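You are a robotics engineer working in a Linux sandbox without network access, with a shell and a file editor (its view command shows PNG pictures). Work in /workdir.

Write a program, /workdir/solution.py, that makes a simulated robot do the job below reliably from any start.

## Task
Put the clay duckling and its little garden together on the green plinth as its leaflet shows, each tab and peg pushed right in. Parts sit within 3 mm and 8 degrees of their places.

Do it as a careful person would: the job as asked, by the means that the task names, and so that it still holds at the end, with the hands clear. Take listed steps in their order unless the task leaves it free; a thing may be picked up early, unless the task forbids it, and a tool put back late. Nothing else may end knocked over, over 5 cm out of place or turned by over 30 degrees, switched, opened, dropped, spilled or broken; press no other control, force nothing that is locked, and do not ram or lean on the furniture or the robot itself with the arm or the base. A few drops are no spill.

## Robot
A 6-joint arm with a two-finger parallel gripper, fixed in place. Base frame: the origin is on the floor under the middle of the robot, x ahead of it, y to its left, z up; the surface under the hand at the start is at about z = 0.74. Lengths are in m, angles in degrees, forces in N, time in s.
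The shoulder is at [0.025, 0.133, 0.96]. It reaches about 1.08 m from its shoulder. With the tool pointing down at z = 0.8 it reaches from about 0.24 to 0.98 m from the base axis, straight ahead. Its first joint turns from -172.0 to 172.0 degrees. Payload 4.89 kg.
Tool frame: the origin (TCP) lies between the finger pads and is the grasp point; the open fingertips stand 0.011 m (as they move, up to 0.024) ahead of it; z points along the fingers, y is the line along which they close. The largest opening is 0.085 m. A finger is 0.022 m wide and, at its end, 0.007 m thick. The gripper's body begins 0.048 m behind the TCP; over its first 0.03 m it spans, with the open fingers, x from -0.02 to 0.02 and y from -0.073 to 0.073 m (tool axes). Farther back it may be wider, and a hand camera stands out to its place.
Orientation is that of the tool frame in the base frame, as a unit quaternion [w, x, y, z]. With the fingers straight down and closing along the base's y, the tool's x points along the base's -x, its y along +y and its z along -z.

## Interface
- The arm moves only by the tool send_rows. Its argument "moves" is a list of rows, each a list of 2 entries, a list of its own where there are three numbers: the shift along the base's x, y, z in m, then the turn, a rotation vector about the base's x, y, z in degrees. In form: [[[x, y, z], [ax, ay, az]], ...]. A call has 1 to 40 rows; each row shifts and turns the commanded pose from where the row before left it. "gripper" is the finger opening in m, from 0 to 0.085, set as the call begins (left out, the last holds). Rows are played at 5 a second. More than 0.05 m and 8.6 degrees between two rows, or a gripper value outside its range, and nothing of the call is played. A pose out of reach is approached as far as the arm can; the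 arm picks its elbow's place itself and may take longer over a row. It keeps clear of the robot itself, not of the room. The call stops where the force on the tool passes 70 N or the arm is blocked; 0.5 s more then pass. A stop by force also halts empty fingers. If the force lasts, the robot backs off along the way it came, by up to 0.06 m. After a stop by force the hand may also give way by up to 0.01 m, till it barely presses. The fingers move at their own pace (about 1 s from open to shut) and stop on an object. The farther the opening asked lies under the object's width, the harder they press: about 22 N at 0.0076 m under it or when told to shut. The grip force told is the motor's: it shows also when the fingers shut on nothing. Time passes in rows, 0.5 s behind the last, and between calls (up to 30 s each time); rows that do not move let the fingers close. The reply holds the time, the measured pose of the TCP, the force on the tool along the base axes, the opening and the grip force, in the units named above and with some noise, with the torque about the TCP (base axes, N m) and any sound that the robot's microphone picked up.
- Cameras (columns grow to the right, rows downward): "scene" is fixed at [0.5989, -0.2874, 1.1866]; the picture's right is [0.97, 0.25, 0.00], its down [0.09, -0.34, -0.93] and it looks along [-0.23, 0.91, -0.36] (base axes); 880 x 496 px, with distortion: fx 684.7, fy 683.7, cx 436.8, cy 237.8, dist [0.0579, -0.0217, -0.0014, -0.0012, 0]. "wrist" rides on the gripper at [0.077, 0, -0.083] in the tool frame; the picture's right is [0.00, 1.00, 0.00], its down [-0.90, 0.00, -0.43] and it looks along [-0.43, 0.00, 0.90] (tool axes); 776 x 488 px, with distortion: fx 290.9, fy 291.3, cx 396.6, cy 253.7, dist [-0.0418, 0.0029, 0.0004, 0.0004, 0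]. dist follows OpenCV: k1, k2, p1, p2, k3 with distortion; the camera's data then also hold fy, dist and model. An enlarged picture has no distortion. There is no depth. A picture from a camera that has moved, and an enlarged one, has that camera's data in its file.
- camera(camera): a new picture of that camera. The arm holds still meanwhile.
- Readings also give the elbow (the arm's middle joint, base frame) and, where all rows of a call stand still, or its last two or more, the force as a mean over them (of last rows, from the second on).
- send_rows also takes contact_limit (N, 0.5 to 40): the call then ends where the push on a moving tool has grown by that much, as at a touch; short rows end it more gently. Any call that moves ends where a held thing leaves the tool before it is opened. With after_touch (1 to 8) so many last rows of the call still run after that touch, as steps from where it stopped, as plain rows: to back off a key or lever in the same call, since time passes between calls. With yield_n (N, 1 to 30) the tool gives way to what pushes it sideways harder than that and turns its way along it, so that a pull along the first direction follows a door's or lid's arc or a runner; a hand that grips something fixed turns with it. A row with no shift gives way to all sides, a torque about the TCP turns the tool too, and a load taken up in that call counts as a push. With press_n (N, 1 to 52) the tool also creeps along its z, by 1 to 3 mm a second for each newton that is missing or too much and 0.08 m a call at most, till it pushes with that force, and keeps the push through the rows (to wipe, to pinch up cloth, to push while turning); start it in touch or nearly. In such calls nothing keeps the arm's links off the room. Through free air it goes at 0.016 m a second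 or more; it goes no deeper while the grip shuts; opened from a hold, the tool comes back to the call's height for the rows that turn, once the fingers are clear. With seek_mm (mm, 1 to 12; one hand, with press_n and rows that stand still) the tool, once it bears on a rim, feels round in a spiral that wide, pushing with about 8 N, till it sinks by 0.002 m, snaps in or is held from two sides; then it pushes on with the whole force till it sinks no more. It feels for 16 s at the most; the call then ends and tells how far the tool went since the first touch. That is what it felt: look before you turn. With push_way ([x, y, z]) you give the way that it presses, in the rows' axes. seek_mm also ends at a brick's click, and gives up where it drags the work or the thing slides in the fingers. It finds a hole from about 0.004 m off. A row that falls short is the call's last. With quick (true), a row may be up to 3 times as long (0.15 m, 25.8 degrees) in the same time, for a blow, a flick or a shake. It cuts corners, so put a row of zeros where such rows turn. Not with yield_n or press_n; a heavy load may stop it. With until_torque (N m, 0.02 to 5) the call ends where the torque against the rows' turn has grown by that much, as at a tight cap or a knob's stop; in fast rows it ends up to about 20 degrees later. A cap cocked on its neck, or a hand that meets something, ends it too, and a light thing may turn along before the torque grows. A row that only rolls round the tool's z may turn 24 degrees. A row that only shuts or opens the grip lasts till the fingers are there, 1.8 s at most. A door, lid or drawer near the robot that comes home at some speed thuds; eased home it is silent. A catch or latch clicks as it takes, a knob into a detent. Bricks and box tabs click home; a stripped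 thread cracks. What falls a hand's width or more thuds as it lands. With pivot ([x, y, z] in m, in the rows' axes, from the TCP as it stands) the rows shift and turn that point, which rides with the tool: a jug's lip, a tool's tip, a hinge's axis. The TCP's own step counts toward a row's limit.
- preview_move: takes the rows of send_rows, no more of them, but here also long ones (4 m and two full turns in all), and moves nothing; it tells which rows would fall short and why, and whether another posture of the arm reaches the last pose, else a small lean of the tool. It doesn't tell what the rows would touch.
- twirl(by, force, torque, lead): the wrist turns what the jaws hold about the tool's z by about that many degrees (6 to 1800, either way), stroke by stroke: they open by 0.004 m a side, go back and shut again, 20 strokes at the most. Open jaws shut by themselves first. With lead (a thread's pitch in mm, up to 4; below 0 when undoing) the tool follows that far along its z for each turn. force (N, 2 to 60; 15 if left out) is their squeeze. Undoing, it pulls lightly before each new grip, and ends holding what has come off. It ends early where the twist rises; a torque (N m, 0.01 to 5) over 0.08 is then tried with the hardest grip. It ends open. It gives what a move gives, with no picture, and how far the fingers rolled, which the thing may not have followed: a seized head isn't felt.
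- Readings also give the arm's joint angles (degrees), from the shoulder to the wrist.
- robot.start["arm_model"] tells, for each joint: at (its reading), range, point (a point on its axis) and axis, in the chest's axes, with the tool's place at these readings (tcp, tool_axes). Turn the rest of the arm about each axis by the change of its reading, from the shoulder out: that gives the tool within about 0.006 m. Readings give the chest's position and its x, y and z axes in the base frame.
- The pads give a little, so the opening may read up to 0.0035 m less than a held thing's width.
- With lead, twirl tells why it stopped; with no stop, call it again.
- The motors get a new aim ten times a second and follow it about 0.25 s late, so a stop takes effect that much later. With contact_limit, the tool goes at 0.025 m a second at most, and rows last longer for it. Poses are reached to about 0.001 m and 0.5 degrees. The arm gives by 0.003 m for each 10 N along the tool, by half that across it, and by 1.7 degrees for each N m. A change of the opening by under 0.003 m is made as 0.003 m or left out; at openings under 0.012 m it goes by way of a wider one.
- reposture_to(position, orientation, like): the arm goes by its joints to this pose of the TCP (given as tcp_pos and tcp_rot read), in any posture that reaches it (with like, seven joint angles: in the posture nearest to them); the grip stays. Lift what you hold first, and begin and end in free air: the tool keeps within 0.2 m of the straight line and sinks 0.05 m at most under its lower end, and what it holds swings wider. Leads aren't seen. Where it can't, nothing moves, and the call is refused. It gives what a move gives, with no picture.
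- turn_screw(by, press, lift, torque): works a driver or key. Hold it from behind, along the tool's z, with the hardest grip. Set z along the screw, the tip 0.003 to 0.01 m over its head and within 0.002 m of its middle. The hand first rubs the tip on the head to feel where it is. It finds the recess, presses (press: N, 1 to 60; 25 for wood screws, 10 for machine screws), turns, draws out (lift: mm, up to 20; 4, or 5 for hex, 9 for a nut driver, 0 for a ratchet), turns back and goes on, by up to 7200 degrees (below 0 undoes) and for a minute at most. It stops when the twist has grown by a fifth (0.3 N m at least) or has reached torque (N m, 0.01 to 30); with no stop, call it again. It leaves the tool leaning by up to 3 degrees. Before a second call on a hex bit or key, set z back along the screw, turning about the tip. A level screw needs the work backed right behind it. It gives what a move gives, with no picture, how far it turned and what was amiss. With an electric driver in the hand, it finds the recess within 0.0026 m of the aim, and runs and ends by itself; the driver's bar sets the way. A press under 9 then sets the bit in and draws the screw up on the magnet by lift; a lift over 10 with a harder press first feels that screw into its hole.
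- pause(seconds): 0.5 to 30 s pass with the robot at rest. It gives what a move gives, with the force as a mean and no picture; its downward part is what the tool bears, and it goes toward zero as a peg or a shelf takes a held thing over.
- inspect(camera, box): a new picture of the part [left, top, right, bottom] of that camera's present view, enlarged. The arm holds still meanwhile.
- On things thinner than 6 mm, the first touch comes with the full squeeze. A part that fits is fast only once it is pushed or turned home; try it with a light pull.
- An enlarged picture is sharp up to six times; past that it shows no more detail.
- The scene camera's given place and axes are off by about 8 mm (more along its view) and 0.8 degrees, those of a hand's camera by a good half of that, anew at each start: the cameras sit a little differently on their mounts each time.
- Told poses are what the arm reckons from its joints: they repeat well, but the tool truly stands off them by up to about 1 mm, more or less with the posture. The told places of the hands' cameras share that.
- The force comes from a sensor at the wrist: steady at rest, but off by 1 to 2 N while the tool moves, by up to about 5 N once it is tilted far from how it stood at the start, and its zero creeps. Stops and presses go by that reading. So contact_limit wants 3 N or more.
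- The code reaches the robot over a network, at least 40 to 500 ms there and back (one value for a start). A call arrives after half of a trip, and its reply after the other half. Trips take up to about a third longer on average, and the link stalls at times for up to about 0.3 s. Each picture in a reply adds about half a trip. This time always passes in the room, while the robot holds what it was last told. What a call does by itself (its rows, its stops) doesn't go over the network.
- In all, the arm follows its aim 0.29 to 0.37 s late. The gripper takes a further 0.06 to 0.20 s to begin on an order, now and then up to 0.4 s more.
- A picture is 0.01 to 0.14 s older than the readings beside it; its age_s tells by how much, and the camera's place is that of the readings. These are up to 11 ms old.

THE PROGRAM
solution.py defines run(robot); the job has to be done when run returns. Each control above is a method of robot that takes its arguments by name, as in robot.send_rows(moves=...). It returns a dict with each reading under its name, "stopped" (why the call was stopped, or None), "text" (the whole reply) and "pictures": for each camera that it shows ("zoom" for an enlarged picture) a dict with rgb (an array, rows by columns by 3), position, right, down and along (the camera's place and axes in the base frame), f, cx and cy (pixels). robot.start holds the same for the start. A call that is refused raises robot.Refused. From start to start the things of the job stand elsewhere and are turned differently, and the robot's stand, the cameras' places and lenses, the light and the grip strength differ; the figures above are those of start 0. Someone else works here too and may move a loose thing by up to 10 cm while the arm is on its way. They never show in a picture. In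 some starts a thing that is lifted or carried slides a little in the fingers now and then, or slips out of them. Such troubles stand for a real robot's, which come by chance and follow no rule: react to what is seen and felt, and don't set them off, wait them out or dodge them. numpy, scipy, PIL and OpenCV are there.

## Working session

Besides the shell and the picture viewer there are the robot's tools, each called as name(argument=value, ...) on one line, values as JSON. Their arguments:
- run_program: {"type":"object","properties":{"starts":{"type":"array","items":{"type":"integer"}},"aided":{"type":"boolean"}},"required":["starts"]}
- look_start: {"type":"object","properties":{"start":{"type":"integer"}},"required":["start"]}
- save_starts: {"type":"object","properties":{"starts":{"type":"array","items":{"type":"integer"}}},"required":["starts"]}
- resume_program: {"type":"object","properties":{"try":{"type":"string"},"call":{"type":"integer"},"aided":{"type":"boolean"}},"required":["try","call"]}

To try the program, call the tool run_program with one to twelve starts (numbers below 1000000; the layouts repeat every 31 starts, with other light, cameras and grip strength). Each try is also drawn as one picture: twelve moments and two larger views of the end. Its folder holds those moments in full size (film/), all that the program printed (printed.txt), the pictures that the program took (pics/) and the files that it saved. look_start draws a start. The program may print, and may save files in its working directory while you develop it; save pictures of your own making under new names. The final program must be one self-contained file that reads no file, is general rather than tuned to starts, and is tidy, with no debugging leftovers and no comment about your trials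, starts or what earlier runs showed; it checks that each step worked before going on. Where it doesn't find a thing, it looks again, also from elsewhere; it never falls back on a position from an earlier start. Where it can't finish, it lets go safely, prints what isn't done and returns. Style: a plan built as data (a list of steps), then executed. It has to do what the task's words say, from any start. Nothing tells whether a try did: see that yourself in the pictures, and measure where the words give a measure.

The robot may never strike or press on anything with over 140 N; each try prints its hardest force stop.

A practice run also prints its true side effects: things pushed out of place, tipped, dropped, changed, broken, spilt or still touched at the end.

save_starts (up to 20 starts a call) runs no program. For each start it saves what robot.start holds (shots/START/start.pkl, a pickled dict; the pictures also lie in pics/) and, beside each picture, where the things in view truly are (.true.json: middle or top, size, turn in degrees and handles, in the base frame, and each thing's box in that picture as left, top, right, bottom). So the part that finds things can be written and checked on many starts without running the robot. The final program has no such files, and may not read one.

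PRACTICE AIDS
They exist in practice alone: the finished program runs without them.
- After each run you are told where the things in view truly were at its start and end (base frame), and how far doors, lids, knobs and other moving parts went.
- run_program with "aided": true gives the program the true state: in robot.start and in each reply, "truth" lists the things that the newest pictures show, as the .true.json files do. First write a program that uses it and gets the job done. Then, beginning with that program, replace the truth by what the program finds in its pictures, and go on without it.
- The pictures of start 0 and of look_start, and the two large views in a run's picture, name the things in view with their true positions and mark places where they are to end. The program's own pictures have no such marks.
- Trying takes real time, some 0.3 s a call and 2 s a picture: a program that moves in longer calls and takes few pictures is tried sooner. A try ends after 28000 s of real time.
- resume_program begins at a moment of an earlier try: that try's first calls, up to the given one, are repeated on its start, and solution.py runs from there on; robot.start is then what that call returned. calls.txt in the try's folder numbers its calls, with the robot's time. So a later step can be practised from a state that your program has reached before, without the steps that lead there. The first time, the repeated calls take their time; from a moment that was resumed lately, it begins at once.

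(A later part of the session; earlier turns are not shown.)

```bash
cd /workdir && cat src/f_kin.py src/g_room.py src/h_arm.py src/j_grasp.py
```

```text
# ---------------------------------------------------------------- the arm's reach

SHOULDER = np.array([0.06, 0, 0.96])
UPPER_ARM, FOREARM, SIDE_STEP, WRIST_STEP, HAND = 0.425, 0.392, 0.134, 0.1, 0.242
JOINT_RANGE = np.array([[-102, 160], [-14, 100], [14, 150], [-30, 220], [24, 142], [-170, 170]])
LENS = pose(np.array([[0, -0.9025, -0.4308], [1, 0, 0], [0, -0.4308, 0.9025]]), [0.077, 0, -0.083])


def joints_for(T):
    """The six joint angles (degrees) for tool poses, elbow up; not a number where out of reach."""
    R = T[..., :3, :3]
    w = T[..., :3, 3] - HAND * R[..., 2] - SHOULDER
    radius = np.maximum(np.hypot(w[..., 0], w[..., 1]), 0.2)
    pan = np.arctan2(w[..., 1], w[..., 0]) - np.arcsin(SIDE_STEP / radius)
    out = np.stack([np.cos(pan), np.sin(pan), 0 * pan], -1)
    pitch = np.arctan2(-(R[..., 2] * out).sum(-1), -R[..., 2, 2])
    swing = np.arccos(np.clip((R[..., 2] * np.cross(Z, out)).sum(-1), -1, 1))
    step = out * np.cos(pitch)[..., None] - Z * np.sin(pitch)[..., None]
    roll = np.arctan2((R[..., 1] * step).sum(-1), -(R[..., 0] * step).sum(-1))
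    w = w - WRIST_STEP * step
    far, high = (w * out).sum(-1), w[..., 2]
    bend = (far ** 2 + high ** 2 - UPPER_ARM ** 2 - FOREARM ** 2) / (2 * UPPER_ARM * FOREARM)
    elbow = np.arccos(np.where(abs(bend) < 1, bend, np.nan))
    lift = np.arctan2(far, high) - np.arctan2(FOREARM * np.sin(elbow), UPPER_ARM + FOREARM * bend)
    return np.degrees(np.stack([pan, lift, elbow, lift + elbow - pitch, swing, roll], -1))


def spare_range(q):
    """The least distance of any joint from the end of its range (degrees); negative if past it."""
    return np.nan_to_num(np.minimum(q - JOINT_RANGE[:, 0], JOINT_RANGE[:, 1] - q).min(-1), nan=-99)


def posture(q):
    """For rows of joint angles: the tool's poses, and the arm as chains of points from the elbow out."""
    _, lift, elbow, wrist, swing, roll = np.radians(q).T[:, :, None]
    out = heading(q[:, 0])
    side, pitch = np.cross(Z, out), lift + elbow - wrist
    step = out * np.cos(pitch) - Z * np.sin(pitch)
    z = side * np.cos(swing) - np.sin(swing) * (out * np.sin(pitch) + Z * np.cos(pitch))
    x = -step * np.cos(roll) - np.cross(z, step) * np.sin(roll)
    chain = np.cumsum(np.stack([SHOULDER + UPPER_ARM * (out * np.sin(lift) + Z * np.cos(lift)),
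                                FOREARM * (out * np.sin(lift + elbow) + Z * np.cos(lift + elbow)),
                                SIDE_STEP * side, WRIST_STEP * step], 1), axis=1)
    return frames(np.cross(z, x), z, chain[:, -1] + HAND * z), chain


def fingertip(opening):
    """How far the fingertips stand ahead of the tool's origin."""
    return np.sqrt(0.0575 ** 2 - (opening / 2 - 0.0057) ** 2) - 0.033


def hand_boxes(opening, tip):
    """The hand's half on the +y side as boxes (low and high corners) in the tool frame, for each opening."""
    fixed = np.array([[[-11, 0, -38], [11, 7, 0]], [[-8, 0, -40], [8, 12.5, -8]], [[-16, 0, -62], [16, 26, -37]],
                      [[-21, -3, -70], [21, 36, -50]], [[-22, 0, -95], [22, 52, -62]], [[-22, 0, -70], [22, 22, -46]],
                      [[-61, 0, -128], [-32, 21, -78]], [[-22, 0, -105], [22, 67, -72]]]) * MM
    sideways, ahead = np.array([[1, 1, 1, 1, 0.55, 0, 0, 0.2], [1, 1, 1, 1, 0, 0, 0, 0]])[:, :, None, None]
    boxes = fixed + np.multiply.outer(opening / 2, sideways * Y) + np.multiply.outer(tip, ahead * Z)
    boxes[..., 4:, 0, 1] = 0
    return boxes


def corners(boxes):
    """The corners of the boxes and of their mirror images on the -y side."""
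    ends = np.array(list(itertools.product((0, 1), repeat=3)))
    points = boxes[..., ends, [0, 1, 2]]
    return np.concatenate([points, points * [1, -1, 1]], axis=-3)


# (x, y, z, radius) in the tool frame: the camera and its bracket, then the wrist
HAND_BALLS = np.array([[83, 0, -96, 27], [52, 0, -112, 15], [0, 0, -118, 47], [0, 0, -145, 48], [0, 0, -180, 54],
                       [0, 0, -212, 58]]) * MM


def hand_bottom(T, opening, slack=0.0):
    """The height of the hand's lowest point at each tool pose."""
    up = T[:, 2, :3].copy()
    up[:, 1] = -abs(up[:, 1])
    lows = np.empty(len(T))
    for rows in np.array_split(np.arange(len(T)), len(T) // 4000 + 1):
        boxes = hand_boxes(opening[rows] + slack, fingertip(opening[rows]))
        lows[rows] = (boxes * up[rows, None, None]).min(2).sum(-1).min(1)
    return T[:, 2, 3] + np.minimum(lows, (up @ HAND_BALLS[:, :3].T - HAND_BALLS[:, 3]).min(1))


# (weights of the chain's four points, radius)
ARM_BALLS = np.array([[1, 0, 0, 0, 0.09], [0.7, 0.3, 0, 0, 0.07], [0.45, 0.55, 0, 0, 0.065], [0.22, 0.78, 0, 0, 0.06],
                      [0, 1.1, -0.1, 0, 0.075], [0, 0.5, 0.5, 0, 0.06], [0, 0, 1, 0, 0.078], [0, 0, 0.5, 0.5, 0.06],
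                      [0, 0, 0, 1, 0.078]])


# ---------------------------------------------------------------- what stands in the way

BRUSH = 1.3 * MM  # flat tops count as lower by this, since the fingertips may brush them


def box_gap(points, low, high):
    """How far points lie outside a box (negative inside)."""
    x, y, z = (np.maximum(low[..., k] - points[..., k], points[..., k] - high[..., k]) for k in range(3))
    outside = np.sqrt(np.maximum(x, 0) ** 2 + np.maximum(y, 0) ** 2 + np.maximum(z, 0) ** 2)
    return outside + np.minimum(np.maximum(np.maximum(x, y), z), 0)


def moved(balls, T):
    centres = apply(T, balls[:, :3])
    return np.concatenate([centres, np.broadcast_to(balls[:, 3:], (*centres.shape[:-1], 1))], -1)


def rim(T, low, high, spacing):
    """Balls of no size along the upper and the upright edges of a box."""
    top = np.array([[low[0], low[1], high[2]], [high[0], low[1], high[2]], high, [low[0], high[1], high[2]]])
    lines = list(zip(top, np.roll(top, 1, 0))) + [(p, [p[0], p[1], low[2]]) for p in top]
    points = np.vstack([np.linspace(a, b, int(np.linalg.norm(b - a) / spacing) + 1, endpoint=False) for a, b in lines])
    return np.c_[apply(T, points), np.zeros(len(points))]


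class Obstacles:
    """Boxes (pose, low corner, high corner) and balls above a level, and how far the robot keeps from them."""
    FAR = 25 * MM

    def __init__(self, level, boxes, balls):
        self.level, self.balls = level, np.vstack(balls)
        self.boxes = [(inv(T), low, high) for T, low, high in boxes]

    def near(self, points, reach):
        """The balls that may lie within reach of any of the points."""
        low, high = points.reshape(-1, 3).min(0), points.reshape(-1, 3).max(0)
        return self.balls[box_gap(self.balls[:, :3], low, high) < reach + self.balls[:, 3] + self.FAR]

    def room(self, points):
        """How far points lie from all but the level."""
        gaps = [box_gap(apply(back, points), low, high) for back, low, high in self.boxes]
        return np.min([*gaps, (cdist(points, self.balls[:, :3]) - self.balls[:, 3]).min(1)], 0)

    def from_boxes(self, points, radii=0):
        gap = np.minimum((points[..., 2] - radii).min(1) - self.level, self.FAR)
        for back, low, high in self.boxes:
            gap = np.minimum(gap, (box_gap(apply(back, points), low, high) - radii).min(1))
        return gap

    def from_balls(self, balls):
        """The least gap for each row of balls."""
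        gap = self.from_boxes(balls[..., :3], balls[..., 3])
        for ball in balls.swapaxes(0, 1):
            others = self.near(ball[:, :3], ball[:, 3].max())
            if len(others):
                gap = np.minimum(gap, (cdist(ball[:, :3], others[:, :3]) - others[:, 3]).min(1) - ball[:, 3])
        return gap

    def gap(self, T, opening, slack=0.0, sweep=0.0, held=None, overreach=0.0):
        """The least gap round the robot at each tool pose; negative where it collides or doesn't reach.

        The fingers stand wider by the slack, the hand is swept back along its z, and held balls ride with it.
        """
        opening, q = np.broadcast_to(opening, len(T)), joints_for(T)
        gap = np.where(spare_range(q) > -overreach, hand_bottom(T, opening, slack) - self.level, -1)
        free = np.flatnonzero(gap > 0)
        for rows in (free[k:k + 300] for k in range(0, len(free), 300)):
            boxes = hand_boxes(opening[rows] + slack, fingertip(opening[rows]))
            boxes[..., 0, 2] -= sweep
            points = apply(T[rows], corners(boxes).reshape(len(rows), -1, 3))
            arm = ARM_BALLS[:, :4] @ posture(q[rows])[1]
            balls = [moved(HAND_BALLS, T[rows]), np.dstack([arm, np.tile(ARM_BALLS[:, 4], (len(rows), 1))])]
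            balls += [] if held is None else [moved(held, T[rows])]
            least = np.minimum(self.from_boxes(points), self.from_balls(np.hstack(balls)))
            for k in range(boxes.shape[1]):
                others = self.near(points.reshape(len(rows), 2, -1, 8, 3)[:, :, k], 0)
                if len(others):
                    local = apply(inv(T[rows]), others[:, :3]).astype(np.float32)
                    local[..., 1] = abs(local[..., 1])
                    low, high = boxes[:, k, :, None].astype(np.float32).swapaxes(0, 1)
                    least = np.minimum(least, (box_gap(local, low, high) - others[:, 3]).min(1))
            gap[rows] = least
        return gap


# ---------------------------------------------------------------- moving the arm

class Setback(Exception):
    """Something didn't go as planned; the step is begun anew."""


def straight(A, B, stride):
    """The poses along a straight line from A to B, without A."""
    turning = rotvec(B[:3, :3] @ A[:3, :3].T)
    count = int(max(np.linalg.norm((B - A)[:3, 3]) / stride, np.degrees(np.linalg.norm(turning)) / 7.5) + 0.999)
    return [pose(Rotation.from_rotvec(turning * t).as_matrix() @ A[:3, :3], (A + t * (B - A))[:3, 3])
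            for t in np.linspace(0, 1, max(count, 1) + 1)[1:]]


def swung(A, B):
    """The poses from A to B, without A, with all joints turning evenly."""
    ends = joints_for(np.array([A, B]))
    fine = posture(np.linspace(*ends, 60))[0]
    turning = Rotation.from_matrix(fine[1:, :3, :3] @ fine[:-1, :3, :3].swapaxes(1, 2)).magnitude()
    effort = np.maximum(np.linalg.norm(np.diff(fine[:, :3, 3], axis=0), axis=1) / 0.04, np.degrees(turning) / 7.8)
    shares = np.interp(np.linspace(0, effort.sum(), int(effort.sum()) + 2), np.r_[0, np.cumsum(effort)],
                       np.linspace(0, 1, 60))
    return list(posture(ends[0] + np.outer(shares, ends[1] - ends[0]))[0][1:-1]) + [B]


def route(A, B, obstacles, hub, opening, held=None):
    """A path from A to B that keeps clear of the obstacles: up and toward the hub, across, and down."""
    def via(T, height, pull):
        at = T[:3, 3] + pull * (hub - T[:3, 3]) * [1, 1, 0]
        return pose(T[:3, :3], [at[0], at[1], max(at[2], obstacles.level + height)])

    overreach = 2 + max(-spare_range(joints_for(np.array([A, B]))).min(), 0)
    ends = obstacles.gap(np.array([A, B]), opening, held=held, overreach=overreach)
    best, choice = -6 * MM, None
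    options = sorted(itertools.product((0.11, 0.15, 0.19, 0.24, 0.31), (0, 0.15, 0.4, 0.9), (0, 0.15, 0.4, 0.9)),
                     key=lambda o: o[0] + 0.2 * (o[1] + o[2]))
    for height, pull_out, pull_in in options:
        first, second = via(A, height, pull_out), via(B, height, pull_in)
        if spare_range(joints_for(np.array([first, second]))).min() < 1.9 - overreach:
            continue
        path = straight(A, first, 0.025) + swung(first, second) + [second] + straight(second, B, 0.025)
        poses = np.array([A] + path)
        poses = np.array([T for a, b in zip(poses, poses[1:]) for T in straight(a, b, 0.014)])
        from_ends = cdist(poses[:, :3, 3], [A[:3, 3], B[:3, 3]])
        needed = np.minimum(14 * MM, (ends + 0.1 * from_ends).min(1) - 1.5 * MM)
        gaps = obstacles.gap(poses, opening, held=held, overreach=overreach)
        low = (poses[:, 2, 3] < obstacles.level + 0.085) & (from_ends.min(1) > 0.09)
        spare = (gaps - needed).min() - 4 * MM * low.any()
        if spare >= 0:
            return path
        if spare > best and gaps.min() > min(ends.min() - MM, 2 * MM):
            best, choice = spare, path
    return choice


class Arm:
    """Plays paths on the robot.  The aim is the pose last commanded, the pose the one last read,
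    and the tare the force that was read in free air.
    """

    def __init__(self, robot):
        self.robot = robot
        self.read(robot.start)
        self.aim, self.tare = self.pose, self.force

    def read(self, reply):
        self.pose = pose(Rotation.from_quat(np.roll(reply['tcp_rot'], -1)).as_matrix(), reply['tcp_pos'])
        self.force, self.opening = np.array(reply.get('mean force', reply['force'])), reply['opening']

    def play(self, path, touching=False, **options):
        """Follows the poses and comes to rest.  With a contact limit it ends at a touch; any other stop is a setback."""
        path = [self.aim] + list(path) + [path[-1]] * 2
        rows = [[(b - a)[:3, 3].tolist(), np.degrees(rotvec(b[:3, :3] @ a[:3, :3].T)).tolist()]
                for a, b in zip(path, path[1:])]
        for k in range(0, len(rows), 40):
            reply = self.robot.send_rows(moves=rows[k:k + 40], **options)
            self.read(reply)
            stop = reply['stopped'] or ('out of reach' if 'out of reach' in reply['text'] else None)
            if stop:
                self.aim = self.pose
                if 'contact_limit' in options and 'as much as was asked' in stop:
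                    return
                raise Setback(f"the arm was stopped ({stop.split(';')[0]})")
        self.aim = path[-1]
        if not touching:
            error = rotvec(self.pose @ inv(self.aim))
            self.aim = pose(Rotation.from_rotvec(0.3 * error).as_matrix() @ self.aim[:3, :3],
                            (0.7 * self.aim + 0.3 * self.pose)[:3, 3])

    def line(self, T, stride=0.02, **options):
        self.play(straight(self.aim, T, stride), **options)

    def move_by(self, way, stride=0.02, **options):
        self.line(shift(way) @ self.aim, stride, **options)

    def grip(self, opening):
        self.read(self.robot.send_rows(moves=[[[0, 0, 0], [0, 0, 0]]], gripper=float(np.clip(opening, 0, 0.085))))

    def feel(self, direction, way, limit, stride=1.5 * MM):
        """Moves in short steps, yielding sideways, till the push reaches the limit (N); tells how far it went."""
        start, gone = self.pose[:3, 3], 0
        for _ in range(int(3 * way / stride) + 6):
            force = self.force - self.tare
            push, gone = -force @ direction, (self.pose[:3, 3] - start) @ direction
            side = force + push * direction
            if gone > way - 0.2 * MM or (push > limit and np.linalg.norm(side) < 0.4 * push):
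                break
            ahead = min(stride, way - gone, max(limit + 1.5 - push, 0) * 0.3 * MM) * (np.linalg.norm(side) < 3)
            self.move_by(ahead * direction + 0.12 * MM * side, touching=True)
        return gone


# ---------------------------------------------------------------- choosing a grip

# The tool's pose in the part's frame, the width gripped, how much wider the fingers come, the part's goal.
Grasp = namedtuple('Grasp', 'pose width slack goal cost')
PAD, STANDOFF, HOVER = 11 * MM, 35 * MM, 7 * MM
SQUEEZE, LETTING_GO = 11 * MM, 4.5 * MM


def short_of(value, enough, scale):
    return (np.maximum(enough - value, 0) / scale) ** 2


def pinches(thing, points, rough=False):
    """Tool poses in the part's frame that pinch these points across level lines or its own axis; widths and costs.

    A rough pinch closes over the part's middle, however askew the points are that it meets.
    """
    ring, down = heading(np.arange(0, 360, 7.5)), -thing.pose[2, :3]
    axes = ring if abs(down[2]) > 0.996 else np.vstack([ring, ring @ thing.pose[:3, :3]])
    reach = axes @ points.T
    weights = [np.exp((side - side.max(1)[:, None]) / (0.3 * MM)) for side in (-reach, reach)]
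    contacts = np.stack([w @ points / w.sum(1)[:, None] for w in weights], 1)
    skew = np.degrees(np.arccos(np.clip((unit(contacts[:, 1] - contacts[:, 0]) * axes).sum(1), -1, 1)))
    wobble = (skew / 14) ** 2 if rough else np.where(skew < 20, (skew / 12) ** 2 + (skew / 13) ** 4, np.inf)
    if rough:
        middle = thing.part.shape.middle
        contacts = middle + ((contacts - middle) * axes[:, None]).sum(2, keepdims=True) * axes[:, None]
    usable = np.flatnonzero((wobble < np.inf) & (abs(axes @ down) < 0.6))
    k, lean, across, deep = map(np.ravel, np.meshgrid(usable, np.radians(np.arange(-67.5, 68, 7.5)),
                                                      np.array([-7.6, -6.4, -4, 0, 4, 6.4, 7.6]) * MM,
                                                      np.array([1.6, 2.4, 3.2, 4.3, 6, 10]) * MM))
    y, width, middle = axes[k], np.ptp(reach, axis=1)[k], contacts[k].mean(1)
    level = unit(np.cross(y, down))
    z = np.cos(lean)[:, None] * np.cross(level, y) + np.sin(lean)[:, None] * level
    x, half = np.cross(y, z), contacts[k, 1] - middle
    ahead = deep + abs((half * z).sum(1))
    margins = np.array([deep, PAD - abs(across) - abs((half * x).sum(1))])
    cost = short_of(margins, 6 * MM, 1.8 * MM).sum(0) + wobble[k] * (1 + short_of(margins, 4 * MM, 1.5 * MM).sum(0))
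    cost += (y @ down / 0.25) ** 2 + 10 * abs(across)
    firm = (margins[1] > 2 * MM) & (margins.sum(0) > 6 * MM)
    origins = middle + z * (ahead - fingertip(width))[:, None] - x * across[:, None]
    return frames(y[firm], z[firm], origins[firm]), width[firm], cost[firm]


def makeshifts(thing):
    """Pinches that only serve to move the part: by its stem, or anyhow over its middle."""
    kinds = [pinches(thing, stem) for stem in thing.part.stems] + [pinches(thing, thing.part.shape.points, True)]
    G, width, cost = map(np.concatenate, zip(*kinds))
    return G, width, cost + 3


def misgivings(G, part, spurned):
    """The cost of pinches for being like those that went wrong before."""
    cost = np.zeros(len(G))
    for old in spurned:
        unlike = np.inf
        for S in part.turns @ old:
            turned = 2 - abs(G[:, :3, 1] @ S[:3, 1]) - G[:, :3, 2] @ S[:3, 2]
            unlike = np.minimum(unlike, turned / 0.2 + ((G[:, :3, 3] - S[:3, 3]) ** 2).sum(1) / (12 * MM) ** 2)
        cost += 3 * np.exp(-unlike)
    return cost


def awkwardness(T):
    """The cost of tool poses for their lean and for joints near their ends."""
    spare = spare_range(joints_for(T))
    return np.where(spare > 3, 1.2 * (1 + T[:, 2, 2]) + short_of(spare, 15, 8), np.inf)


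def tightness(gap):
    return np.where(gap > 0.4 * MM, short_of(gap, 3.5 * MM, 2 * MM), np.inf)


def picks(thing, pinched, obstacles, spurned=()):
    """Those of the pinches that can take the thing from where it lies: poses, widths, slacks and costs."""
    G, width, cost = pinched
    T = thing.pose @ G
    rows = np.flatnonzero(hand_bottom(T, width) > obstacles.level)
    G, T, width = G[rows], T[rows], width[rows]
    cost = cost[rows] + np.maximum(awkwardness(T), awkwardness(T @ shift(-STANDOFF * Z)))
    tight = np.full((2, len(T)), np.inf)
    slacks = np.array([4.5, 9]) * MM
    own = Obstacles(0, [], [moved(np.pad(thing.part.spots[0][:150], ((0, 0), (0, 1))), thing.pose)])
    rows = np.flatnonzero(cost < np.inf)
    for k, slack in enumerate(slacks):
        tight[k, rows] = tightness(obstacles.gap(T[rows], width[rows], slack, STANDOFF)) + 0.7 * (k == 0)
        rows = rows[tight[k, rows] < np.inf]
    cost = cost + tight.min(0) + misgivings(G, thing.part, spurned)
    rows = np.flatnonzero(cost < np.inf)
    rows = rows[own.gap(T[rows], width[rows], 0, STANDOFF) > -0.8 * MM]
    return G[rows], width[rows], slacks[tight.argmin(0)[rows]], cost[rows]


def best_grasp(picked, goals, surcharges, depth, obstacles, allowance=0.0):
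    """The cheapest of the picks for putting the part at one of the goals, coming from so far out along its z."""
    G, width, slack, cost = picked
    best, surcharges = Grasp(None, 0, 0, None, np.inf), np.broadcast_to(surcharges, len(goals))
    kinds = np.unique(goals[:, 2].round(5), axis=0, return_inverse=True)[1]
    for alike in sorted((np.flatnonzero(kinds == k) for k in set(kinds)), key=lambda j: surcharges[j].min()):
        if not len(G) or surcharges[alike].min() + cost.min() > best.cost:
            break
        low = tightness(hand_bottom(goals[alike[0]] @ G, width, LETTING_GO) - obstacles.level + allowance)
        usable = np.flatnonzero(cost + low + surcharges[alike].min() < best.cost)
        bounds = np.array([(cost + low)[usable] + surcharges[j] + awkwardness(goals[j] @ G[usable]) for j in alike])
        order = np.argsort(bounds, axis=None)[:min((bounds < best.cost).sum(), 40000)]
        for start in range(0, len(order), 400):
            j, k = np.unravel_index(order[start:start + 400], bounds.shape)
            total, j, k = bounds[j, k], alike[j], usable[k]
            if total[0] + 0.1 > best.cost:
                break
            total += tightness(obstacles.gap(goals[j] @ G[k], width[k], LETTING_GO, STANDOFF) + allowance) - low[k]
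            free = total < np.inf
            before = (goals[j] @ shift((depth + HOVER) * Z) @ G[k])[free]
            total[free] += tightness(obstacles.gap(before, width[k][free]) + allowance - 1.5 * MM) + 0.2 * awkwardness(before)
            if total.min() < best.cost:
                j, k = j[total.argmin()], k[total.argmin()]
                best = Grasp(G[k], width[k], slack[k], goals[j], total.min())
    return None if best.pose is None else best


def raking_pose(thing, way, obstacles, chance):
    """The tool's pose that sets the shut fingertips on the part, as far back as can be, to draw it that way; its cost."""
    points, ahead = apply(thing.pose, thing.part.spots[0]), unit(way)
    crest = np.average(points, 0, np.exp((points[:, 2] - TABLE) / MM))
    rear = ((crest - points) @ ahead).max() + 4 * MM
    lean, azimuth, spin, short = map(np.ravel, np.meshgrid(np.radians([1, 15, 27, 33, 39]), range(0, 360, 15),
                                                           range(0, 360, 90), np.arange(0, rear + 16 * MM, 2 * MM)))
    z = heading(azimuth) * np.sin(lean)[:, None] - np.outer(np.cos(lean), Z)
    T = frames(heading(azimuth + spin), z, 0 * z)
    edge = fingertip(0) * z - np.einsum('nij,nj->ni', T[:, :3, :2], np.sign(T[:, 2, :2].round(3)) * [PAD, 7 * MM])
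    T[:, :3, 3] = [*crest[:2], TABLE + 4 * MM] - np.outer(rear - short, ahead) - edge
    gap = np.min([obstacles.gap(shift(share * way) @ T, 0) for share in (0, 0.5, 1)], 0)
    cost = short / (2 * MM) + tightness(gap) + awkwardness(T) + chance.random(len(T))
    return T[cost.argmin()], cost.min()
```

```bash
cd /workdir && cat src/i_shop.py
```

```text
# ---------------------------------------------------------------- the workplace as the robot knows it

def gaze(target, directions, distance, rights):
    """Tool poses whose camera sees the target from those directions, a little above the fingers."""
    own = frames(Y, LENS[:3, :3] @ [0, -0.18, 1], LENS[:3, 3])
    return frames(rights, -directions, target + directions * distance) @ inv(own)


class Workplace:
    """Keeps track of where everything is, moves the arm through it and looks at it.

    The hold is the held part's pose in the tool frame; done has the part of each finished step by the step's name.
    The more setbacks there have been in a step, the more the places to look from are varied.
    """
    SURVEY = [(0.26, -0.17), (0.26, 0.09), (0.02, 0.09), (-0.21, 0.11), (-0.21, -0.16), (0.02, -0.17)]
    HUB = np.array([0.08, -0.28, 0])

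    def __init__(self, robot):
        self.robot, self.arm = robot, Arm(robot)
        self.mounts, self.gains = {'wrist': np.eye(4), 'scene': np.eye(4)}, {'wrist': 1.0, 'scene': 1.0}
        self.scene_pose = View(robot.start['pictures']['scene']).told
        self.mat = self.leaflet = self.plinth = self.held = self.hold = None
        self.blocks, self.loose, self.done = [], [], {}
        self.calibrated, self.outdated, self.setbacks = False, True, 0
        self.chance = np.random.default_rng(0)

    @property
    def built(self):
        return list(self.done.values())

    def carried(self):
        """The held part, where it is now."""
        self.held.pose = self.arm.pose @ self.hold
        return self.held

    # ------------------------------------------------------------ moving

    def obstacles(self, but=()):
        boxes = [(self.mat.pose, *corners) for corners in FURNITURE]
        balls = [rim(*box, 0.015) for box in [(T, [low[0], low[1], 0], high * [0.6, 1, 1]) for T, low, high in boxes[2:4]]]
        if self.plinth is None:
            boxes += [(self.mat.pose, np.array([-1, -0.35, -1]), np.array([1, 1, 0.13])),
                      (self.mat.pose, np.array([-0.25, 0.2, -1]), np.array([1, 1, 0.28]))]
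            return Obstacles(TABLE, boxes, balls)
        sheet = (self.leaflet.pose, np.array([-0.212, -0.003, -0.01]), np.array([0.212, 0.12, 0.303]))
        slabs = [(t.pose, t.part.shape.corners[0].min(0), t.part.shape.corners[0].max(0) - BRUSH * Z)
                 for t in [self.plinth, *self.blocks]]
        post = np.array([[x, 10, z, 4.6] for x in (-2.2, 2.2) for z in range(24, POST_TOP - 1, 5)]) * MM
        balls += [rim(sheet[0] @ turn(X, 90), [-0.212, -0.01, -0.1], [0.212, 0.303, 0.003], 0.012)]
        balls += [rim(*slab, 0.006) for slab in slabs] + [moved(post, self.plinth.pose)]
        balls += [moved(t.part.beads + [0, 0, 0, 0 if t.near else MM], t.pose)
                  for t in self.built + self.loose if t not in but]
        return Obstacles(TABLE - BRUSH, boxes + [sheet] + slabs, balls)

    def held_beads(self):
        return None if self.held is None else moved(self.held.part.beads, self.hold)

    def go(self, T, opening=None):
        """Takes the tool to a pose by a free path, with the fingers set on the way."""
        widest = max(self.arm.opening, opening or 0)
        path = route(self.arm.aim, T, self.obstacles(), apply(self.mat.pose, self.HUB), widest, self.held_beads())
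        if path is None:
            raise Setback('there is no free path')
        self.arm.play(path, **({} if opening is None else {'gripper': opening}))

    # ------------------------------------------------------------ looking

    def hand(self):
        opening = self.arm.opening
        pieces = [*corners(hand_boxes(opening - 1.5 * MM, fingertip(opening) + MM)) / MM,
                  prism((80, 80, -330), (80, 80, -95))]
        return Thing(Part('hand', 'dark', [('dark', piece) for piece in pieces]), self.arm.pose)

    def picture(self, camera, point=None, half=None):
        """A new view; given a point, enlarged to show half a picture's height (m) round it."""
        start = self.robot.start['pictures'][camera]
        size = np.array(start['rgb'].shape[1::-1])
        low, high = np.zeros(2), size
        if point is not None:
            told = self.arm.pose @ LENS if camera == 'wrist' else self.scene_pose
            local = apply(inv(told @ self.mounts[camera]), point)
            extent = np.clip(half / local[2] * start['f'] * size / size[1], size / 14, size / 2)
            middle = np.clip(local[:2] / local[2] * start['f'] + [start['cx'], start['cy']], extent, size - extent)
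            low, high = middle - extent, middle + extent
        box = np.clip([low, high], 0, size).round(1).ravel().tolist()
        picture = self.robot.inspect(camera=camera, box=box)['pictures']['zoom']
        view = View(picture, self.mounts[camera], self.gains[camera], (0.3 if camera == 'wrist' else 0.8) * MM)
        view.hand = self.hand()
        if self.held is not None:
            self.carried()
        self.screen([view])
        return view

    def screen(self, views):
        """Tells the views what may hide things, and which of their pixels show open ground."""
        fixed = [t for t in [self.leaflet, self.plinth, *self.blocks, self.held] if t is not None]
        for view in views:
            view.screens = [view.hand, *fixed, *self.built, *self.loose]
            if self.leaflet is not None:
                pixels = np.stack(np.meshgrid(*[np.arange(1.5, n, 4) for n in view.size]), -1)
                floor = view.on_level(pixels, TABLE).reshape(-1, 3)
                free = box_gap(apply(inv(self.mat.pose), floor), *WORK_AREA) < 0
                for thing in [view.hand, self.leaflet, *self.built, *self.loose]:
                    free[free] = ~thing.hides(view.eye, floor[free])
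                free = cv2.erode(free.reshape(pixels.shape[:2]).astype(np.uint8), np.ones((3, 3)))
                view.ground = cv2.resize(free, tuple(view.size), interpolation=cv2.INTER_NEAREST) > 0

    def view_from_near(self, target, distance, half=None, tilt=20, others=(), but=None, turned=False):
        """Goes where the hand's camera sees the target well and unlike the other views, and takes a picture."""
        tilts, azimuths, rolls = np.reshape(np.meshgrid([1, 12, 24, 36, 48], range(0, 360, 24), range(0, 360, 24)), (3, -1))
        directions = heading(azimuths) * np.sin(np.radians(tilts))[:, None] + np.outer(np.cos(np.radians(tilts)), Z)
        T = gaze(target, directions, distance, heading(rolls))
        q = joints_for(T)
        gap = self.obstacles().gap(T, 0.085, held=self.held_beads())
        cost = abs(tilts - tilt) / 40 + np.nan_to_num(abs(q - joints_for(self.arm.aim)).max(1)) / 200
        cost += np.where((gap > 12 * MM) & (spare_range(q) > 4), 0, 100) + np.maximum(1 - spare_range(q) / 15, 0)
        cost += self.chance.random(len(T)) * min(self.setbacks, 5) * 0.4
        for view in others:
            cost += 2.5 * np.maximum(1 - np.degrees(np.arccos(directions @ unit(view.eye - target) * 0.999)) / 48, 0)
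            cost += turned * np.maximum(T[:, :3, 1] @ view.pose[:3, 0], 0) * 3
        if self.plinth is not None:
            ring = target + 12 * MM * np.vstack([heading(np.arange(0, 360, 60)), 0 * Z])
            for direction in np.unique(directions, axis=0):
                eye = target + distance * direction
                behind = ring - np.outer((ring[:, 2] - TABLE) / direction[2], direction) + 8 * MM * (ring - target) / 0.012
                bad = self.leaflet.hides(eye, behind) | (box_gap(apply(inv(self.mat.pose), behind), *WORK_AREA) > 0)
                hidden = np.any([t.hides(eye, ring) for t in [self.leaflet, self.plinth, *self.blocks, *self.built,
                                                             *self.loose] if t is not but], axis=0)
                cost[(directions == direction).all(1)] += 2 * hidden.mean() + 1.5 * bad.mean()
        if cost.min() >= 100:
            raise Setback('no place to look from')
        self.go(T[cost.argmin()], None if self.held else 0.085)
        return self.picture('wrist', None if half is None else target, half)

    def find_mat(self):
        """Finds the mat from where the arm stands, then again from above it."""
        def seen_in(views, cell):
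            mat = locate(MAT, views, np.zeros(3), 1.3, cell)
            if mat.score > 0.12:
                self.mat = Thing(MAT, mat.pose @ turn(Z, 180 * (mat.pose[:3, 1] @ mat.pose[:3, 3] < 0)))
            return mat.score > 0.12

        for _ in range(4):
            if seen_in([self.picture('scene'), self.picture('wrist')], 8 * MM):
                above = [self.view_from_near(apply(self.mat.pose, np.array([0.05, -0.05, 0])), 0.44, tilt=0)]
                self.balance('wrist', above)
                if seen_in(above, 6 * MM):
                    return fit([self.mat], [UPRIGHT], above, (20, 12, 8, 5, 3))
            else:
                at = self.arm.aim[:3, 3]
                self.arm.line(shift(0.04 * Z - 0.15 * at * [1, 1, 0]) @ turn(Z, 20, at) @ self.arm.aim)
        raise Setback('the mat is not to be seen')

    def balance(self, camera, views):
        """Sets a camera's colours by the bare wood in front of the mat."""
        wood = apply(self.mat.pose, np.array([[x, y, 0] for x in np.arange(-0.28, 0.5, 0.02) for y in (-0.2, -0.26, -0.32)]))
        samples = np.vstack([view.colours(view.project(wood)[None])[0][view.shows(view.project(wood))] for view in views])
        samples = samples[likeness(hue_of(samples), PAINT_NAMES.index('wood')) > 0.3]
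        if len(samples) > 20:
            gain = np.float32([147, 111, 73]) / np.median(samples / samples.sum(1)[:, None], 0) / np.median(samples.sum(1))
            self.gains[camera] *= gain
            for view in views:
                view.rgb *= gain

    def find_fixtures(self, views):
        """Finds the mat, the leaflet, the blocks and the plinth."""
        fit([self.mat], [UPRIGHT], views, (30, 20, 10, 5, 3, 2))
        guesses = [Thing(LEAFLET, self.mat.pose @ shift([x, 0.165, 0]) @ LEAN) for x in np.arange(-0.02, 0.24, 0.03)]
        for guess in guesses:
            fit([guess], [(30, 2, 2)], views[:4], (20, 14, 9, 5, 3))
        self.leaflet = max(guesses, key=lambda guess: guess.score)
        self.screen(views)
        blocks = [locate(block, views, self.mat.middle - 0.1 * self.mat.pose[:3, 0], 0.36, 4 * MM) for block in BLOCKS]
        self.blocks = blocks
        plinth = locate(PLINTH, views, self.mat.middle, 0.4, 4 * MM)
        guesses = [Thing(PLINTH, plinth.pose @ turn(Z, a)) for a in (0, 180)]
        if BODY.name in self.done:
            guesses = [min(guesses, key=lambda guess: turn_between(guess.pose, self.plinth.pose))]
        for view in views:
            view.screens = [view.hand, self.leaflet]
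        for guess in blocks + guesses:
            fit([guess], [UPRIGHT], views, (8, 5, 3, 2, 1.5))
        plinth = max(guesses, key=lambda guess: guess.score)
        if plinth.score < 0.3:
            raise Setback('the plinth is not to be seen')
        self.plinth = self.plinth or plinth
        self.move(self.plinth, plinth.pose)
        self.screen(views)

    def move(self, fixture, T):
        """Notes a new pose of a block, or of the plinth with all that is built on it."""
        change = T @ inv(fixture.pose)
        for thing in [fixture, *self.built] if fixture is self.plinth else [fixture]:
            thing.pose = change @ thing.pose

    def follow(self, fixture, views):
        """Brings the pose of the plinth or a block up to date; tells whether the views show it near where it was."""
        noted, trials = fixture.pose, []
        starts = [(0 * X, (1.5, 0.05, 1), ())] + [(way, (6, 0.05, 4), (8, 6)) for way in (X, -X, Y, -Y)]
        for way, leeway, farther in starts:
            fixture.pose = noted @ shift(6 * MM * way)
            fit([fixture], [leeway], views, (*farther, 4, 3, 2, 1.2, 0.8))
            trials.append((fixture.score * (0.9 if farther else 1), fixture.pose))
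            if trials[0][0] > 0.7:
                break
        fixture.pose, (fixture.score, found) = noted, max(trials, key=lambda trial: trial[0])
        if fixture.score > 0.5:
            self.move(fixture, found)
        return fixture.score > 0.5

    def calibrate(self, views):
        """Corrects the mounts of both cameras against the plinth and the other fixtures."""
        near = []
        for _ in range(4):
            near.append(self.view_from_near(self.plinth.middle - 0.03 * Z, 0.3, 0.1, 30, near, self.plinth, True))
        fixtures = [self.plinth, self.mat, *self.blocks]
        fit(fixtures, [(10, 0.1, 2)] * len(fixtures), views + near, (10, 7, 5, 3, 2, 1.5, 1, 0.8), mount=(6, 0.6, 0.6))
        self.mounts['wrist'] = near[0].mount
        scene = [self.picture('scene')]
        self.balance('scene', scene)
        fit([self.mat], [STILL], scene, (45, 35, 25, 18, 12, 8), mount=(10, 0.8, 0.8))
        self.mounts['scene'] = scene[0].mount
        scene.append(self.picture('scene', self.plinth.middle, 0.1))
        fit(fixtures, [STILL] * len(fixtures), scene, (10, 7, 5, 3, 2, 1.5, 1), mount=(8, 0.5, 0.5))
        self.mounts['scene'] = scene[0].mount

    def survey(self):
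        """Looks over the whole table from above and notes everything on it anew."""
        if not self.calibrated:
            self.find_mat()
        places = np.pad(self.SURVEY + self.chance.uniform(-0.015, 0.015, (6, 2)) * min(self.setbacks, 4), ((0, 0), (0, 1)))
        views = [self.view_from_near(place, 0.36, tilt=0) for place in apply(self.mat.pose, places)]
        self.loose = []
        if not self.calibrated:
            self.balance('wrist', views)
        self.find_fixtures(views)
        if not self.calibrated:
            self.take_stock(views, self.mat.middle, 1.0, 2)
            self.calibrate(views)
            self.calibrated, self.loose = True, []
        self.take_stock(views, self.mat.middle, 1.0, 4)
        self.outdated = False

    def take_stock(self, views, centre, radius, tries):
        """Finds and lists the loose parts within a radius of a point; those that the views can't show stay as noted."""
        def showing(point):
            usable = [v for v in views if v.shows(v.project(point), 12) and not v.screened(point[None])[0]]
            return sorted(usable, key=lambda v: np.linalg.norm((v.eye - point)[:2]))[:3]

        def landing(view, pixel):
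            low, high = (view.on_level(pixel, TABLE + height) for height in (14 * MM, 33 * MM))
            return high if any(t.hides(view.eye, low[None])[0] for t in [self.plinth, *self.blocks]) else low

        def add(paint, point, guesses=()):
            seen = showing(point)
            thing = identify(paint, seen, point, tries, guesses) if seen else None
            if thing is None:
                return
            thing.near = len(seen) > 1 and max(pixel_size(v, point) for v in seen) < 0.5 * MM
            if thing.score > (0.3 if thing.near else 0.2) and not any(
                    other.part.shape.depth(apply(inv(other.pose), thing.middle[None]))[0] < 0
                    for other in self.loose + self.built):
                found.append(thing)
                self.loose.append(thing)
                self.screen(views)

        former, found = [t for t in self.loose if np.linalg.norm((t.middle - centre)[:2]) < radius], []
        self.loose = [t for t in self.loose if t not in former]
        self.screen(views)
        for thing in sorted(former, key=lambda t: -t.part.shape.radius):
            if len(showing(thing.middle)) < 2:
                self.loose.append(thing)
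                self.screen(views)
            else:
                add(thing.part.paint, thing.middle, [thing])
        for paint in dict.fromkeys(part.paint for part in sorted(LOOSE_PARTS, key=lambda p: -p.shape.radius)):
            tried = []
            while True:
                spots = [(area * pixel_size(view, point) ** 2 * view.rays(at)[2] ** 2, point) for view in views
                         for at, area in blots(view, paint) for point in [landing(view, at)]
                         if np.linalg.norm((point - centre)[:2]) < radius
                         and all(np.linalg.norm(point - other) > 8 * MM for other in tried)]
                if not spots:
                    break
                tried.append(max(spots, key=lambda spot: spot[0])[1])
                add(paint, tried[-1])
            due = sum(step.part.paint == paint and step.name not in self.done for step in PLAN)
            surplus = sorted((t for t in self.loose if t.part.paint == paint), key=lambda t: -t.score)[due:]
            self.loose = [t for t in self.loose if t not in surplus or t.score > 0.45]
        return [t for t in found if t in self.loose]

    def examine(self, thing):
        """Two near views of a thing from different sides, with the fixtures in them brought up to date."""
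        views = []
        for _ in range(2):
            views.append(self.view_from_near(thing.middle, 0.21, 0.075, 24, views, thing))
        for fixture in [self.plinth, *self.blocks]:
            if fixture.part.shape.depth(apply(inv(fixture.pose), thing.middle[None]))[0] < 0.05:
                self.follow(fixture, views)
        return views

    def find(self, part, point):
        """The loose part of that kind nearest to a point, freshly seen from near."""
        suspects = [t for t in self.loose if t.part is part or (self.setbacks and t.part.paint == part.paint)]
        for suspect in sorted(suspects, key=lambda t: (t.part is not part, np.linalg.norm(t.middle - point))):
            for _ in range(3):
                noted = suspect.middle
                found = self.take_stock(self.examine(suspect), noted, 0.06, 6)
                found = [t for t in found if t.part is part and t.score > 0.42]
                if not found:
                    break
                suspect = min(found, key=lambda t: np.linalg.norm(t.middle - noted))
                if np.linalg.norm(suspect.middle - noted) < 0.02:
                    return suspect
        self.outdated = True
        raise Setback(f'no {part.name} is to be seen')
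```

```bash
cd /workdir && sed -n 1,260p src/k_build.py
```

```text
# ---------------------------------------------------------------- handling the parts

def lying(part, attitude, spot):
    """The part's pose in that attitude, with its middle over a spot and its lowest point on the table."""
    T = pose(attitude[:3, :3])
    middle = apply(T, part.shape.middle)
    return shift([spot[0] - middle[0], spot[1] - middle[1], TABLE - apply(T, part.shape.points)[:, 2].min()]) @ T


class Handler(Workplace):
    """Chooses grips, takes parts, sees how they sit in the fingers and lays them down.

    The retreat is the pose to draw back to if something goes wrong in a narrow place.  Spurned are the grips that went
    wrong in this step; detours counts how often in a row its part was laid down to be gripped anew.
    """
    PIVOTS = [np.eye(4)] + [turn(Y, a) for a in (-30, -14, 14, 30)] + [turn(a, b) for a in (X, Z) for b in (-14, 14)]

    def __init__(self, robot):
        super().__init__(robot)
        self.grasp = self.width = self.lay_up = self.retreat = None
        self.spurned, self.detours = [], 0

    def host(self, step):
        return next(t for t in [self.plinth, *self.built] if t.part is step.host)

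    def goals(self, step):
        return self.host(step).pose @ step.seat @ step.part.turns

    # ------------------------------------------------------------ planning

    def clearings(self, thing):
        """The three roomiest spots on the table."""
        grid = np.array([[x, y, 0] for x in np.arange(-0.16, 0.29, 0.04) for y in np.arange(-0.26, 0.01, 0.04)])
        spots = apply(self.mat.pose, grid)
        room = self.obstacles([thing]).room(spots + 0.01 * Z)
        merit, chosen = np.minimum(room, 0.13) - 0.1 * np.linalg.norm(grid - [0.08, -0.16, 0], axis=1), []
        for _ in range(3):
            chosen.append(spots[merit.argmax()])
            merit[np.linalg.norm(spots - chosen[-1], axis=1) < 0.06] -= 0.03
        return chosen

    def onward_costs(self, step, laid, obstacles):
        """For poses of the step's part on the table that differ only in place and heading: the cost of going on."""
        things = [Thing(step.part, T) for T in laid[:24:8]]
        picked = [picks(thing, pinches(thing, step.part.grip), obstacles, self.spurned) for thing in things]
        grasp = best_grasp([*map(np.concatenate, zip(*picked))], self.goals(step), 0, step.depth, obstacles)
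        if grasp is None:
            return np.full(len(laid), 40.0)
        T = laid @ grasp.pose
        gap = obstacles.gap(T, grasp.width, grasp.slack, STANDOFF)
        costs = awkwardness(T) + awkwardness(T @ shift(-STANDOFF * Z)) + tightness(gap)
        return np.minimum(grasp.cost + costs - min(costs.min(), 40), 40)

    def stages(self, thing, up, step=None):
        """Poses for laying down a part that lay with that side up, and what each costs with a view to the step."""
        part, obstacles, spots = thing.part, self.obstacles([thing]), self.clearings(thing)
        due = step is not None and part is step.part
        rests = [min(part.turns[:, :3, :3] @ rest, key=lambda r: angle(r, up)) for rest in part.rests]
        goals, costs = [], []
        for rest in [up] + [rest for rest in rests if due and angle(rest, up) > 8]:
            laid = np.array([lying(part, turn(Z, yaw) @ align(rest, Z), spot) for spot in spots for yaw in range(0, 360, 15)])
            onward = self.onward_costs(step, laid, obstacles) if due else np.zeros(len(laid))
            for short in [0] + [a for a in (15, 30, 45, 60) if a < angle(rest, up) - 30]:
                tipped = turn(np.cross(up, rest), short) if short else np.eye(4)
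                poses = np.array([lying(part, T @ tipped, apply(T, part.shape.middle)) for T in laid])
                for drop in (0, 3, 8):
                    goals.append(shift(drop * MM * Z) @ poses)
                    costs.append(onward + drop / 2 + short / 4 + 1.5 * (rest is not up))
        return np.concatenate(goals), np.concatenate(costs)

    def grasp_for(self, thing, step):
        """The best grip on a thing: for the step's seat, or for laying it where it is handier or out of the way."""
        obstacles, options, toll = self.obstacles([thing]), [], 1 + 4 * self.detours
        stages = cache(lambda: self.stages(thing, thing.pose[2, :3], step))

        def within(cost):
            return any(grasp and grasp.cost < cost for grasp in options)

        def staged(picked):
            goals, costs = stages()
            grasp = best_grasp(picked, goals, costs + toll, 0, obstacles)
            return grasp if grasp and grasp.cost < costs.min() + toll + 28 else None

        picked = picks(thing, pinches(thing, thing.part.grip), obstacles, self.spurned)
        if thing.part is step.part:
            options.append(best_grasp(picked, self.goals(step), 0, step.depth, obstacles))
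        if len(picked[0]) and not within(toll + 3):
            options.append(staged(picked))
        if not within(toll + 9):
            options.append(staged(picks(thing, makeshifts(thing), obstacles, self.spurned)))
        return min(filter(None, options), key=lambda grasp: grasp.cost, default=None)

    def stroke_for(self, thing):
        """The best stroke of the fingertips that draws a thing toward more room: where it begins, and its way."""
        obstacles, options = self.obstacles([thing]), []
        ways = np.vstack([length * heading(np.arange(0, 360, 15)) for length in (0.025, 0.05)])
        tracks = [*thing.middle[:2], TABLE + 0.01] + np.multiply.outer(np.linspace(0, 1, 5), ways)
        low, high = (np.array([obstacles.room(points + height * Z) for points in tracks]) for height in (0, 0.1))
        room = np.minimum(low, high / 2)
        gain = (room[-1] - room[0]) * (low.min(0) > min(low[0, 0] - MM, 0.015))
        for k in np.argsort(-gain)[:6]:
            T, cost = raking_pose(thing, ways[k], obstacles, self.chance)
            if gain[k] > 4 * MM and cost < np.inf:
                options.append((cost - gain[k] / (4 * MM), T, ways[k]))
        return min(options, key=lambda option: option[0])[1:] if options else None

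    def choose(self, wanted, step):
        """What to move, with a grip or else a stroke: the wanted thing, or a neighbour that leaves the fingers no room."""
        for thing in sorted(self.loose, key=lambda t: np.linalg.norm(t.middle - wanted.middle)):
            if np.linalg.norm(thing.middle - wanted.middle) < 0.08:
                grasp = self.grasp_for(thing, step)
                stroke = None if grasp else self.stroke_for(thing)
                if grasp or stroke:
                    return thing, grasp, stroke
        raise Setback(f'the {wanted.part.name} cannot be gripped')

    def as_held(self, goals, surcharges, depth):
        """The best of the goals for the part as it sits in the hand."""
        held = np.array([inv(self.hold)]), np.array([self.width]), np.zeros(1), np.zeros(1)
        return best_grasp(held, goals, surcharges, depth, self.obstacles(), allowance=1.5 * MM)

    # ------------------------------------------------------------ taking and laying down

    def ground_under(self, thing):
        """The height of the flat top that the thing lies on."""
        tops = [t.pose[2, 3] + t.part.shape.corners[0][:, 2].max() for t in [self.plinth, *self.blocks]
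                if t.part.shape.depth(apply(inv(t.pose), (thing.middle * [1, 1, 0] + (TABLE + 0.01) * Z)[None]))[0] < 0]
        return max(tops, default=TABLE)

    def rake(self, thing, T, way):
        """Draws a part along the table with the shut fingertips pressing lightly on it."""
        above = shift((apply(thing.pose, thing.part.shape.points)[:, 2].max() - TABLE + 0.015) * Z) @ T
        self.go(above, 0)
        self.retreat, self.arm.tare = self.arm.aim, self.arm.force
        self.arm.move_by(-0.015 * Z, 0.004, contact_limit=3)
        for _ in range(int(np.linalg.norm(way) / (3 * MM))):
            self.arm.feel(-Z, (self.arm.pose - T)[2, 3] + 2 * MM, 3)
            self.arm.move_by(3 * MM * unit(way), touching=True, contact_limit=6)
            if np.linalg.norm((self.arm.force - self.arm.tare)[:2]) > 6:
                break
        self.arm.move_by((above - self.arm.aim)[2, 3] * Z, 0.008)
        thing.pose, thing.near, self.retreat = shift(way / 2) @ thing.pose, False, None

    def holding(self):
        """Whether the fingers stand on something about as wide as was planned."""
        return max(self.grasp.width - 6 * MM, 2.5 * MM) < self.arm.opening < self.grasp.width + 3 * MM

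    def take(self, thing, grasp):
        """Grips the part where a last look shows it; the fingertips feel for the ground if they come near to it."""
        T, noted, name = thing.pose @ grasp.pose, thing.middle, thing.part.name
        self.grasp, self.lay_up, clearness = grasp, thing.pose[2, :3], thing.score
        self.go(T @ shift(-STANDOFF * Z), grasp.width + grasp.slack)
        fit([thing], [(1, 2, 3)], [self.picture('wrist', noted, 0.045)], (3, 2, 1.5, 1, 0.7))
        if thing.score < 0.4 * clearness or np.linalg.norm(thing.middle - noted) > 3 * MM:
            raise Setback(f'the {name} is not where it was')
        T = shift((thing.middle - noted) * [1, 1, 0]) @ T
        self.retreat, self.arm.tare = self.arm.aim, self.arm.force
        self.arm.line(T @ shift(-1.5 * MM * Z), 0.004, contact_limit=4)
        if np.linalg.norm((self.arm.pose - T)[:3, 3]) > 4 * MM:
            raise Setback(f'the fingers met something beside the {name}')
        self.arm.line(T, touching=True)
        spare = hand_bottom(T[None], np.array([grasp.width]), grasp.slack)[0] - self.ground_under(thing)
        if spare < 2 * MM:
            self.arm.feel(-Z, max(spare, 0) + 2.5 * MM, 1.2)
            borne = (self.arm.force - self.arm.tare)[2]
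            self.arm.move_by((max(spare, 0) + 0.3 * MM * borne) * Z, touching=True)
        self.arm.grip(grasp.width - SQUEEZE)
        if not self.holding():
            self.arm.grip(grasp.width + grasp.slack)
            raise Setback(f'the fingers missed the {name}')
        self.loose.remove(thing)
        self.held, self.hold = thing, inv(self.arm.pose) @ thing.pose
        self.width = np.clip(grasp.width, self.arm.opening, self.arm.opening + 2 * MM)

    def lift(self):
        """Lifts the held part clear and sees how it sits in the hand."""
        lifts = np.array([shift(0.03 * Z) @ self.arm.aim, self.arm.aim @ shift(-STANDOFF * Z)])
        gaps = self.obstacles().gap(lifts, self.width, held=self.held_beads())
        self.arm.line(lifts[np.minimum(gaps, 6 * MM).argmax()], 0.006)
        self.retreat = None
        if not self.see_hold():
            raise Setback(f'the {self.held.part.name} has turned in the fingers')

    def see_hold(self, views=None):
        """Finds the held part in the views, even if it has turned or slid a little; tells whether that worked."""
        views = views or [self.picture('wrist', self.carried().middle, 0.045)]
        held, trials = self.held, []
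        for pivot in self.PIVOTS:
            held.pose = self.arm.pose @ pivot @ self.hold
            fit([held], [(2, 10, 10)], views, (4, 3, 2, 1.5, 1, 0.7))
            trials.append((held.evidence + (0 if trials else 3 * MM), held.score, held.pose))
        _, held.score, held.pose = max(trials, key=lambda trial: trial[0])
        seen = held.score > 0.24 and self.holding()
        if seen:
            self.note_hold()
        return seen

    def note_hold(self):
        """Takes over the pose in which the held part was seen; a turn that doesn't show stays as it was."""
        hold = inv(self.arm.pose) @ self.held.pose
        if self.held.part.blind:
            hold[:3, :3] = (align(self.hold[:3, 2], hold[:3, 2]) @ self.hold)[:3, :3]
        self.hold = hold
        self.carried()

    def read_socket(self):
        """Shows the held part's underside to the fixed camera and notes how the socket in it is turned."""
        camera = View(self.robot.start['pictures']['scene'], self.mounts['scene'])
        spots = apply(self.mat.pose, np.array([*itertools.product((-0.1, 0, 0.1, 0.2), (-0.25, -0.15), (0.09, 0.14, 0.2))]))
        spots = spots[camera.shows(camera.project(spots), 40)]
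        k, tilt, aside, spin = map(np.ravel, np.meshgrid(range(len(spots)), np.radians([55, 65, 75, 85]),
                                                         range(-30, 31, 15), np.radians(range(0, 360, 20))))
        sight = unit(camera.eye - spots[k])
        under = heading(bearing(sight.T) + aside) * np.sin(tilt)[:, None] - np.outer(np.cos(tilt), Z)
        T = frames(np.outer(np.cos(spin), Z) + np.sin(spin)[:, None] * np.cross(Z, under), -under, spots[k]) @ inv(self.hold)
        cost = 6 * (1 - (under * sight).sum(1)) + 3 * spots[k, 2] + np.linalg.norm(camera.eye - spots[k], axis=1)
        cost += awkwardness(T) + np.nan_to_num(abs(joints_for(T) - joints_for(self.arm.aim)).max(1)) / 200
        cost += self.chance.random(len(T)) * min(self.setbacks, 5) * 0.4
        cost[self.obstacles().gap(T, self.width, held=self.held_beads()) < 15 * MM] = np.inf
        if not np.isfinite(cost).any():
            raise Setback(f'there is no place to show the {self.held.part.name}')
        self.go(T[cost.argmin()])
        view = self.picture('scene', self.carried().middle, 0.04)
        fit([self.held], [(5, 2, 2)], [view], (7, 5, 3, 2, 1))
        yaw = socket_turn(self.held, view)
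        if yaw is None:
            raise Setback(f'the socket of the {self.held.part.name} is not to be seen')
        socket = inv(self.arm.pose @ self.hold) @ self.held.pose @ turn(Z, yaw)
        self.hold = self.hold @ turn(Z, bearing(socket[:3, 0]))

    def let_go(self):
        """Opens the fingers a little and draws them back; gives the part, which is loose again."""
        thing, self.held, self.retreat = self.carried(), None, None
        self.loose.append(thing)
        self.arm.grip(self.width + LETTING_GO)
        self.arm.line(self.arm.aim @ shift(-STANDOFF * Z), 0.008)
        return thing

    def lay_down(self, step=None):
        """Lays the held part on a free spot: as it suits the step best, or else just as it was taken."""
        grasp = step and self.as_held(*self.stages(self.held, self.lay_up, step), 0)
        stride = 0.004 if grasp else 0.002
        if not grasp:
            self.hold = inv(self.grasp.pose)
            grasp = self.as_held(*self.stages(self.held, self.lay_up), 0)
        if not grasp:
            raise Setback(f'there is no place to lay the {self.held.part.name}')
        T = grasp.goal @ grasp.pose
        self.go(shift(0.025 * Z) @ T)
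        self.retreat, self.arm.tare = self.arm.aim, self.arm.force
        self.arm.line(shift(3 * MM * Z) @ T, stride, contact_limit=3)
        self.arm.feel(-Z, (self.arm.pose - T)[2, 3] + 2.5 * MM, 1.0)
        self.let_go().near = False

    def regain(self, step=None):
        """Draws back from a narrow place and empties the hand; looks over the table if a part or the plinth is lost."""
        retreat, self.retreat = self.retreat, None
        if retreat is not None or self.held is not None:
```

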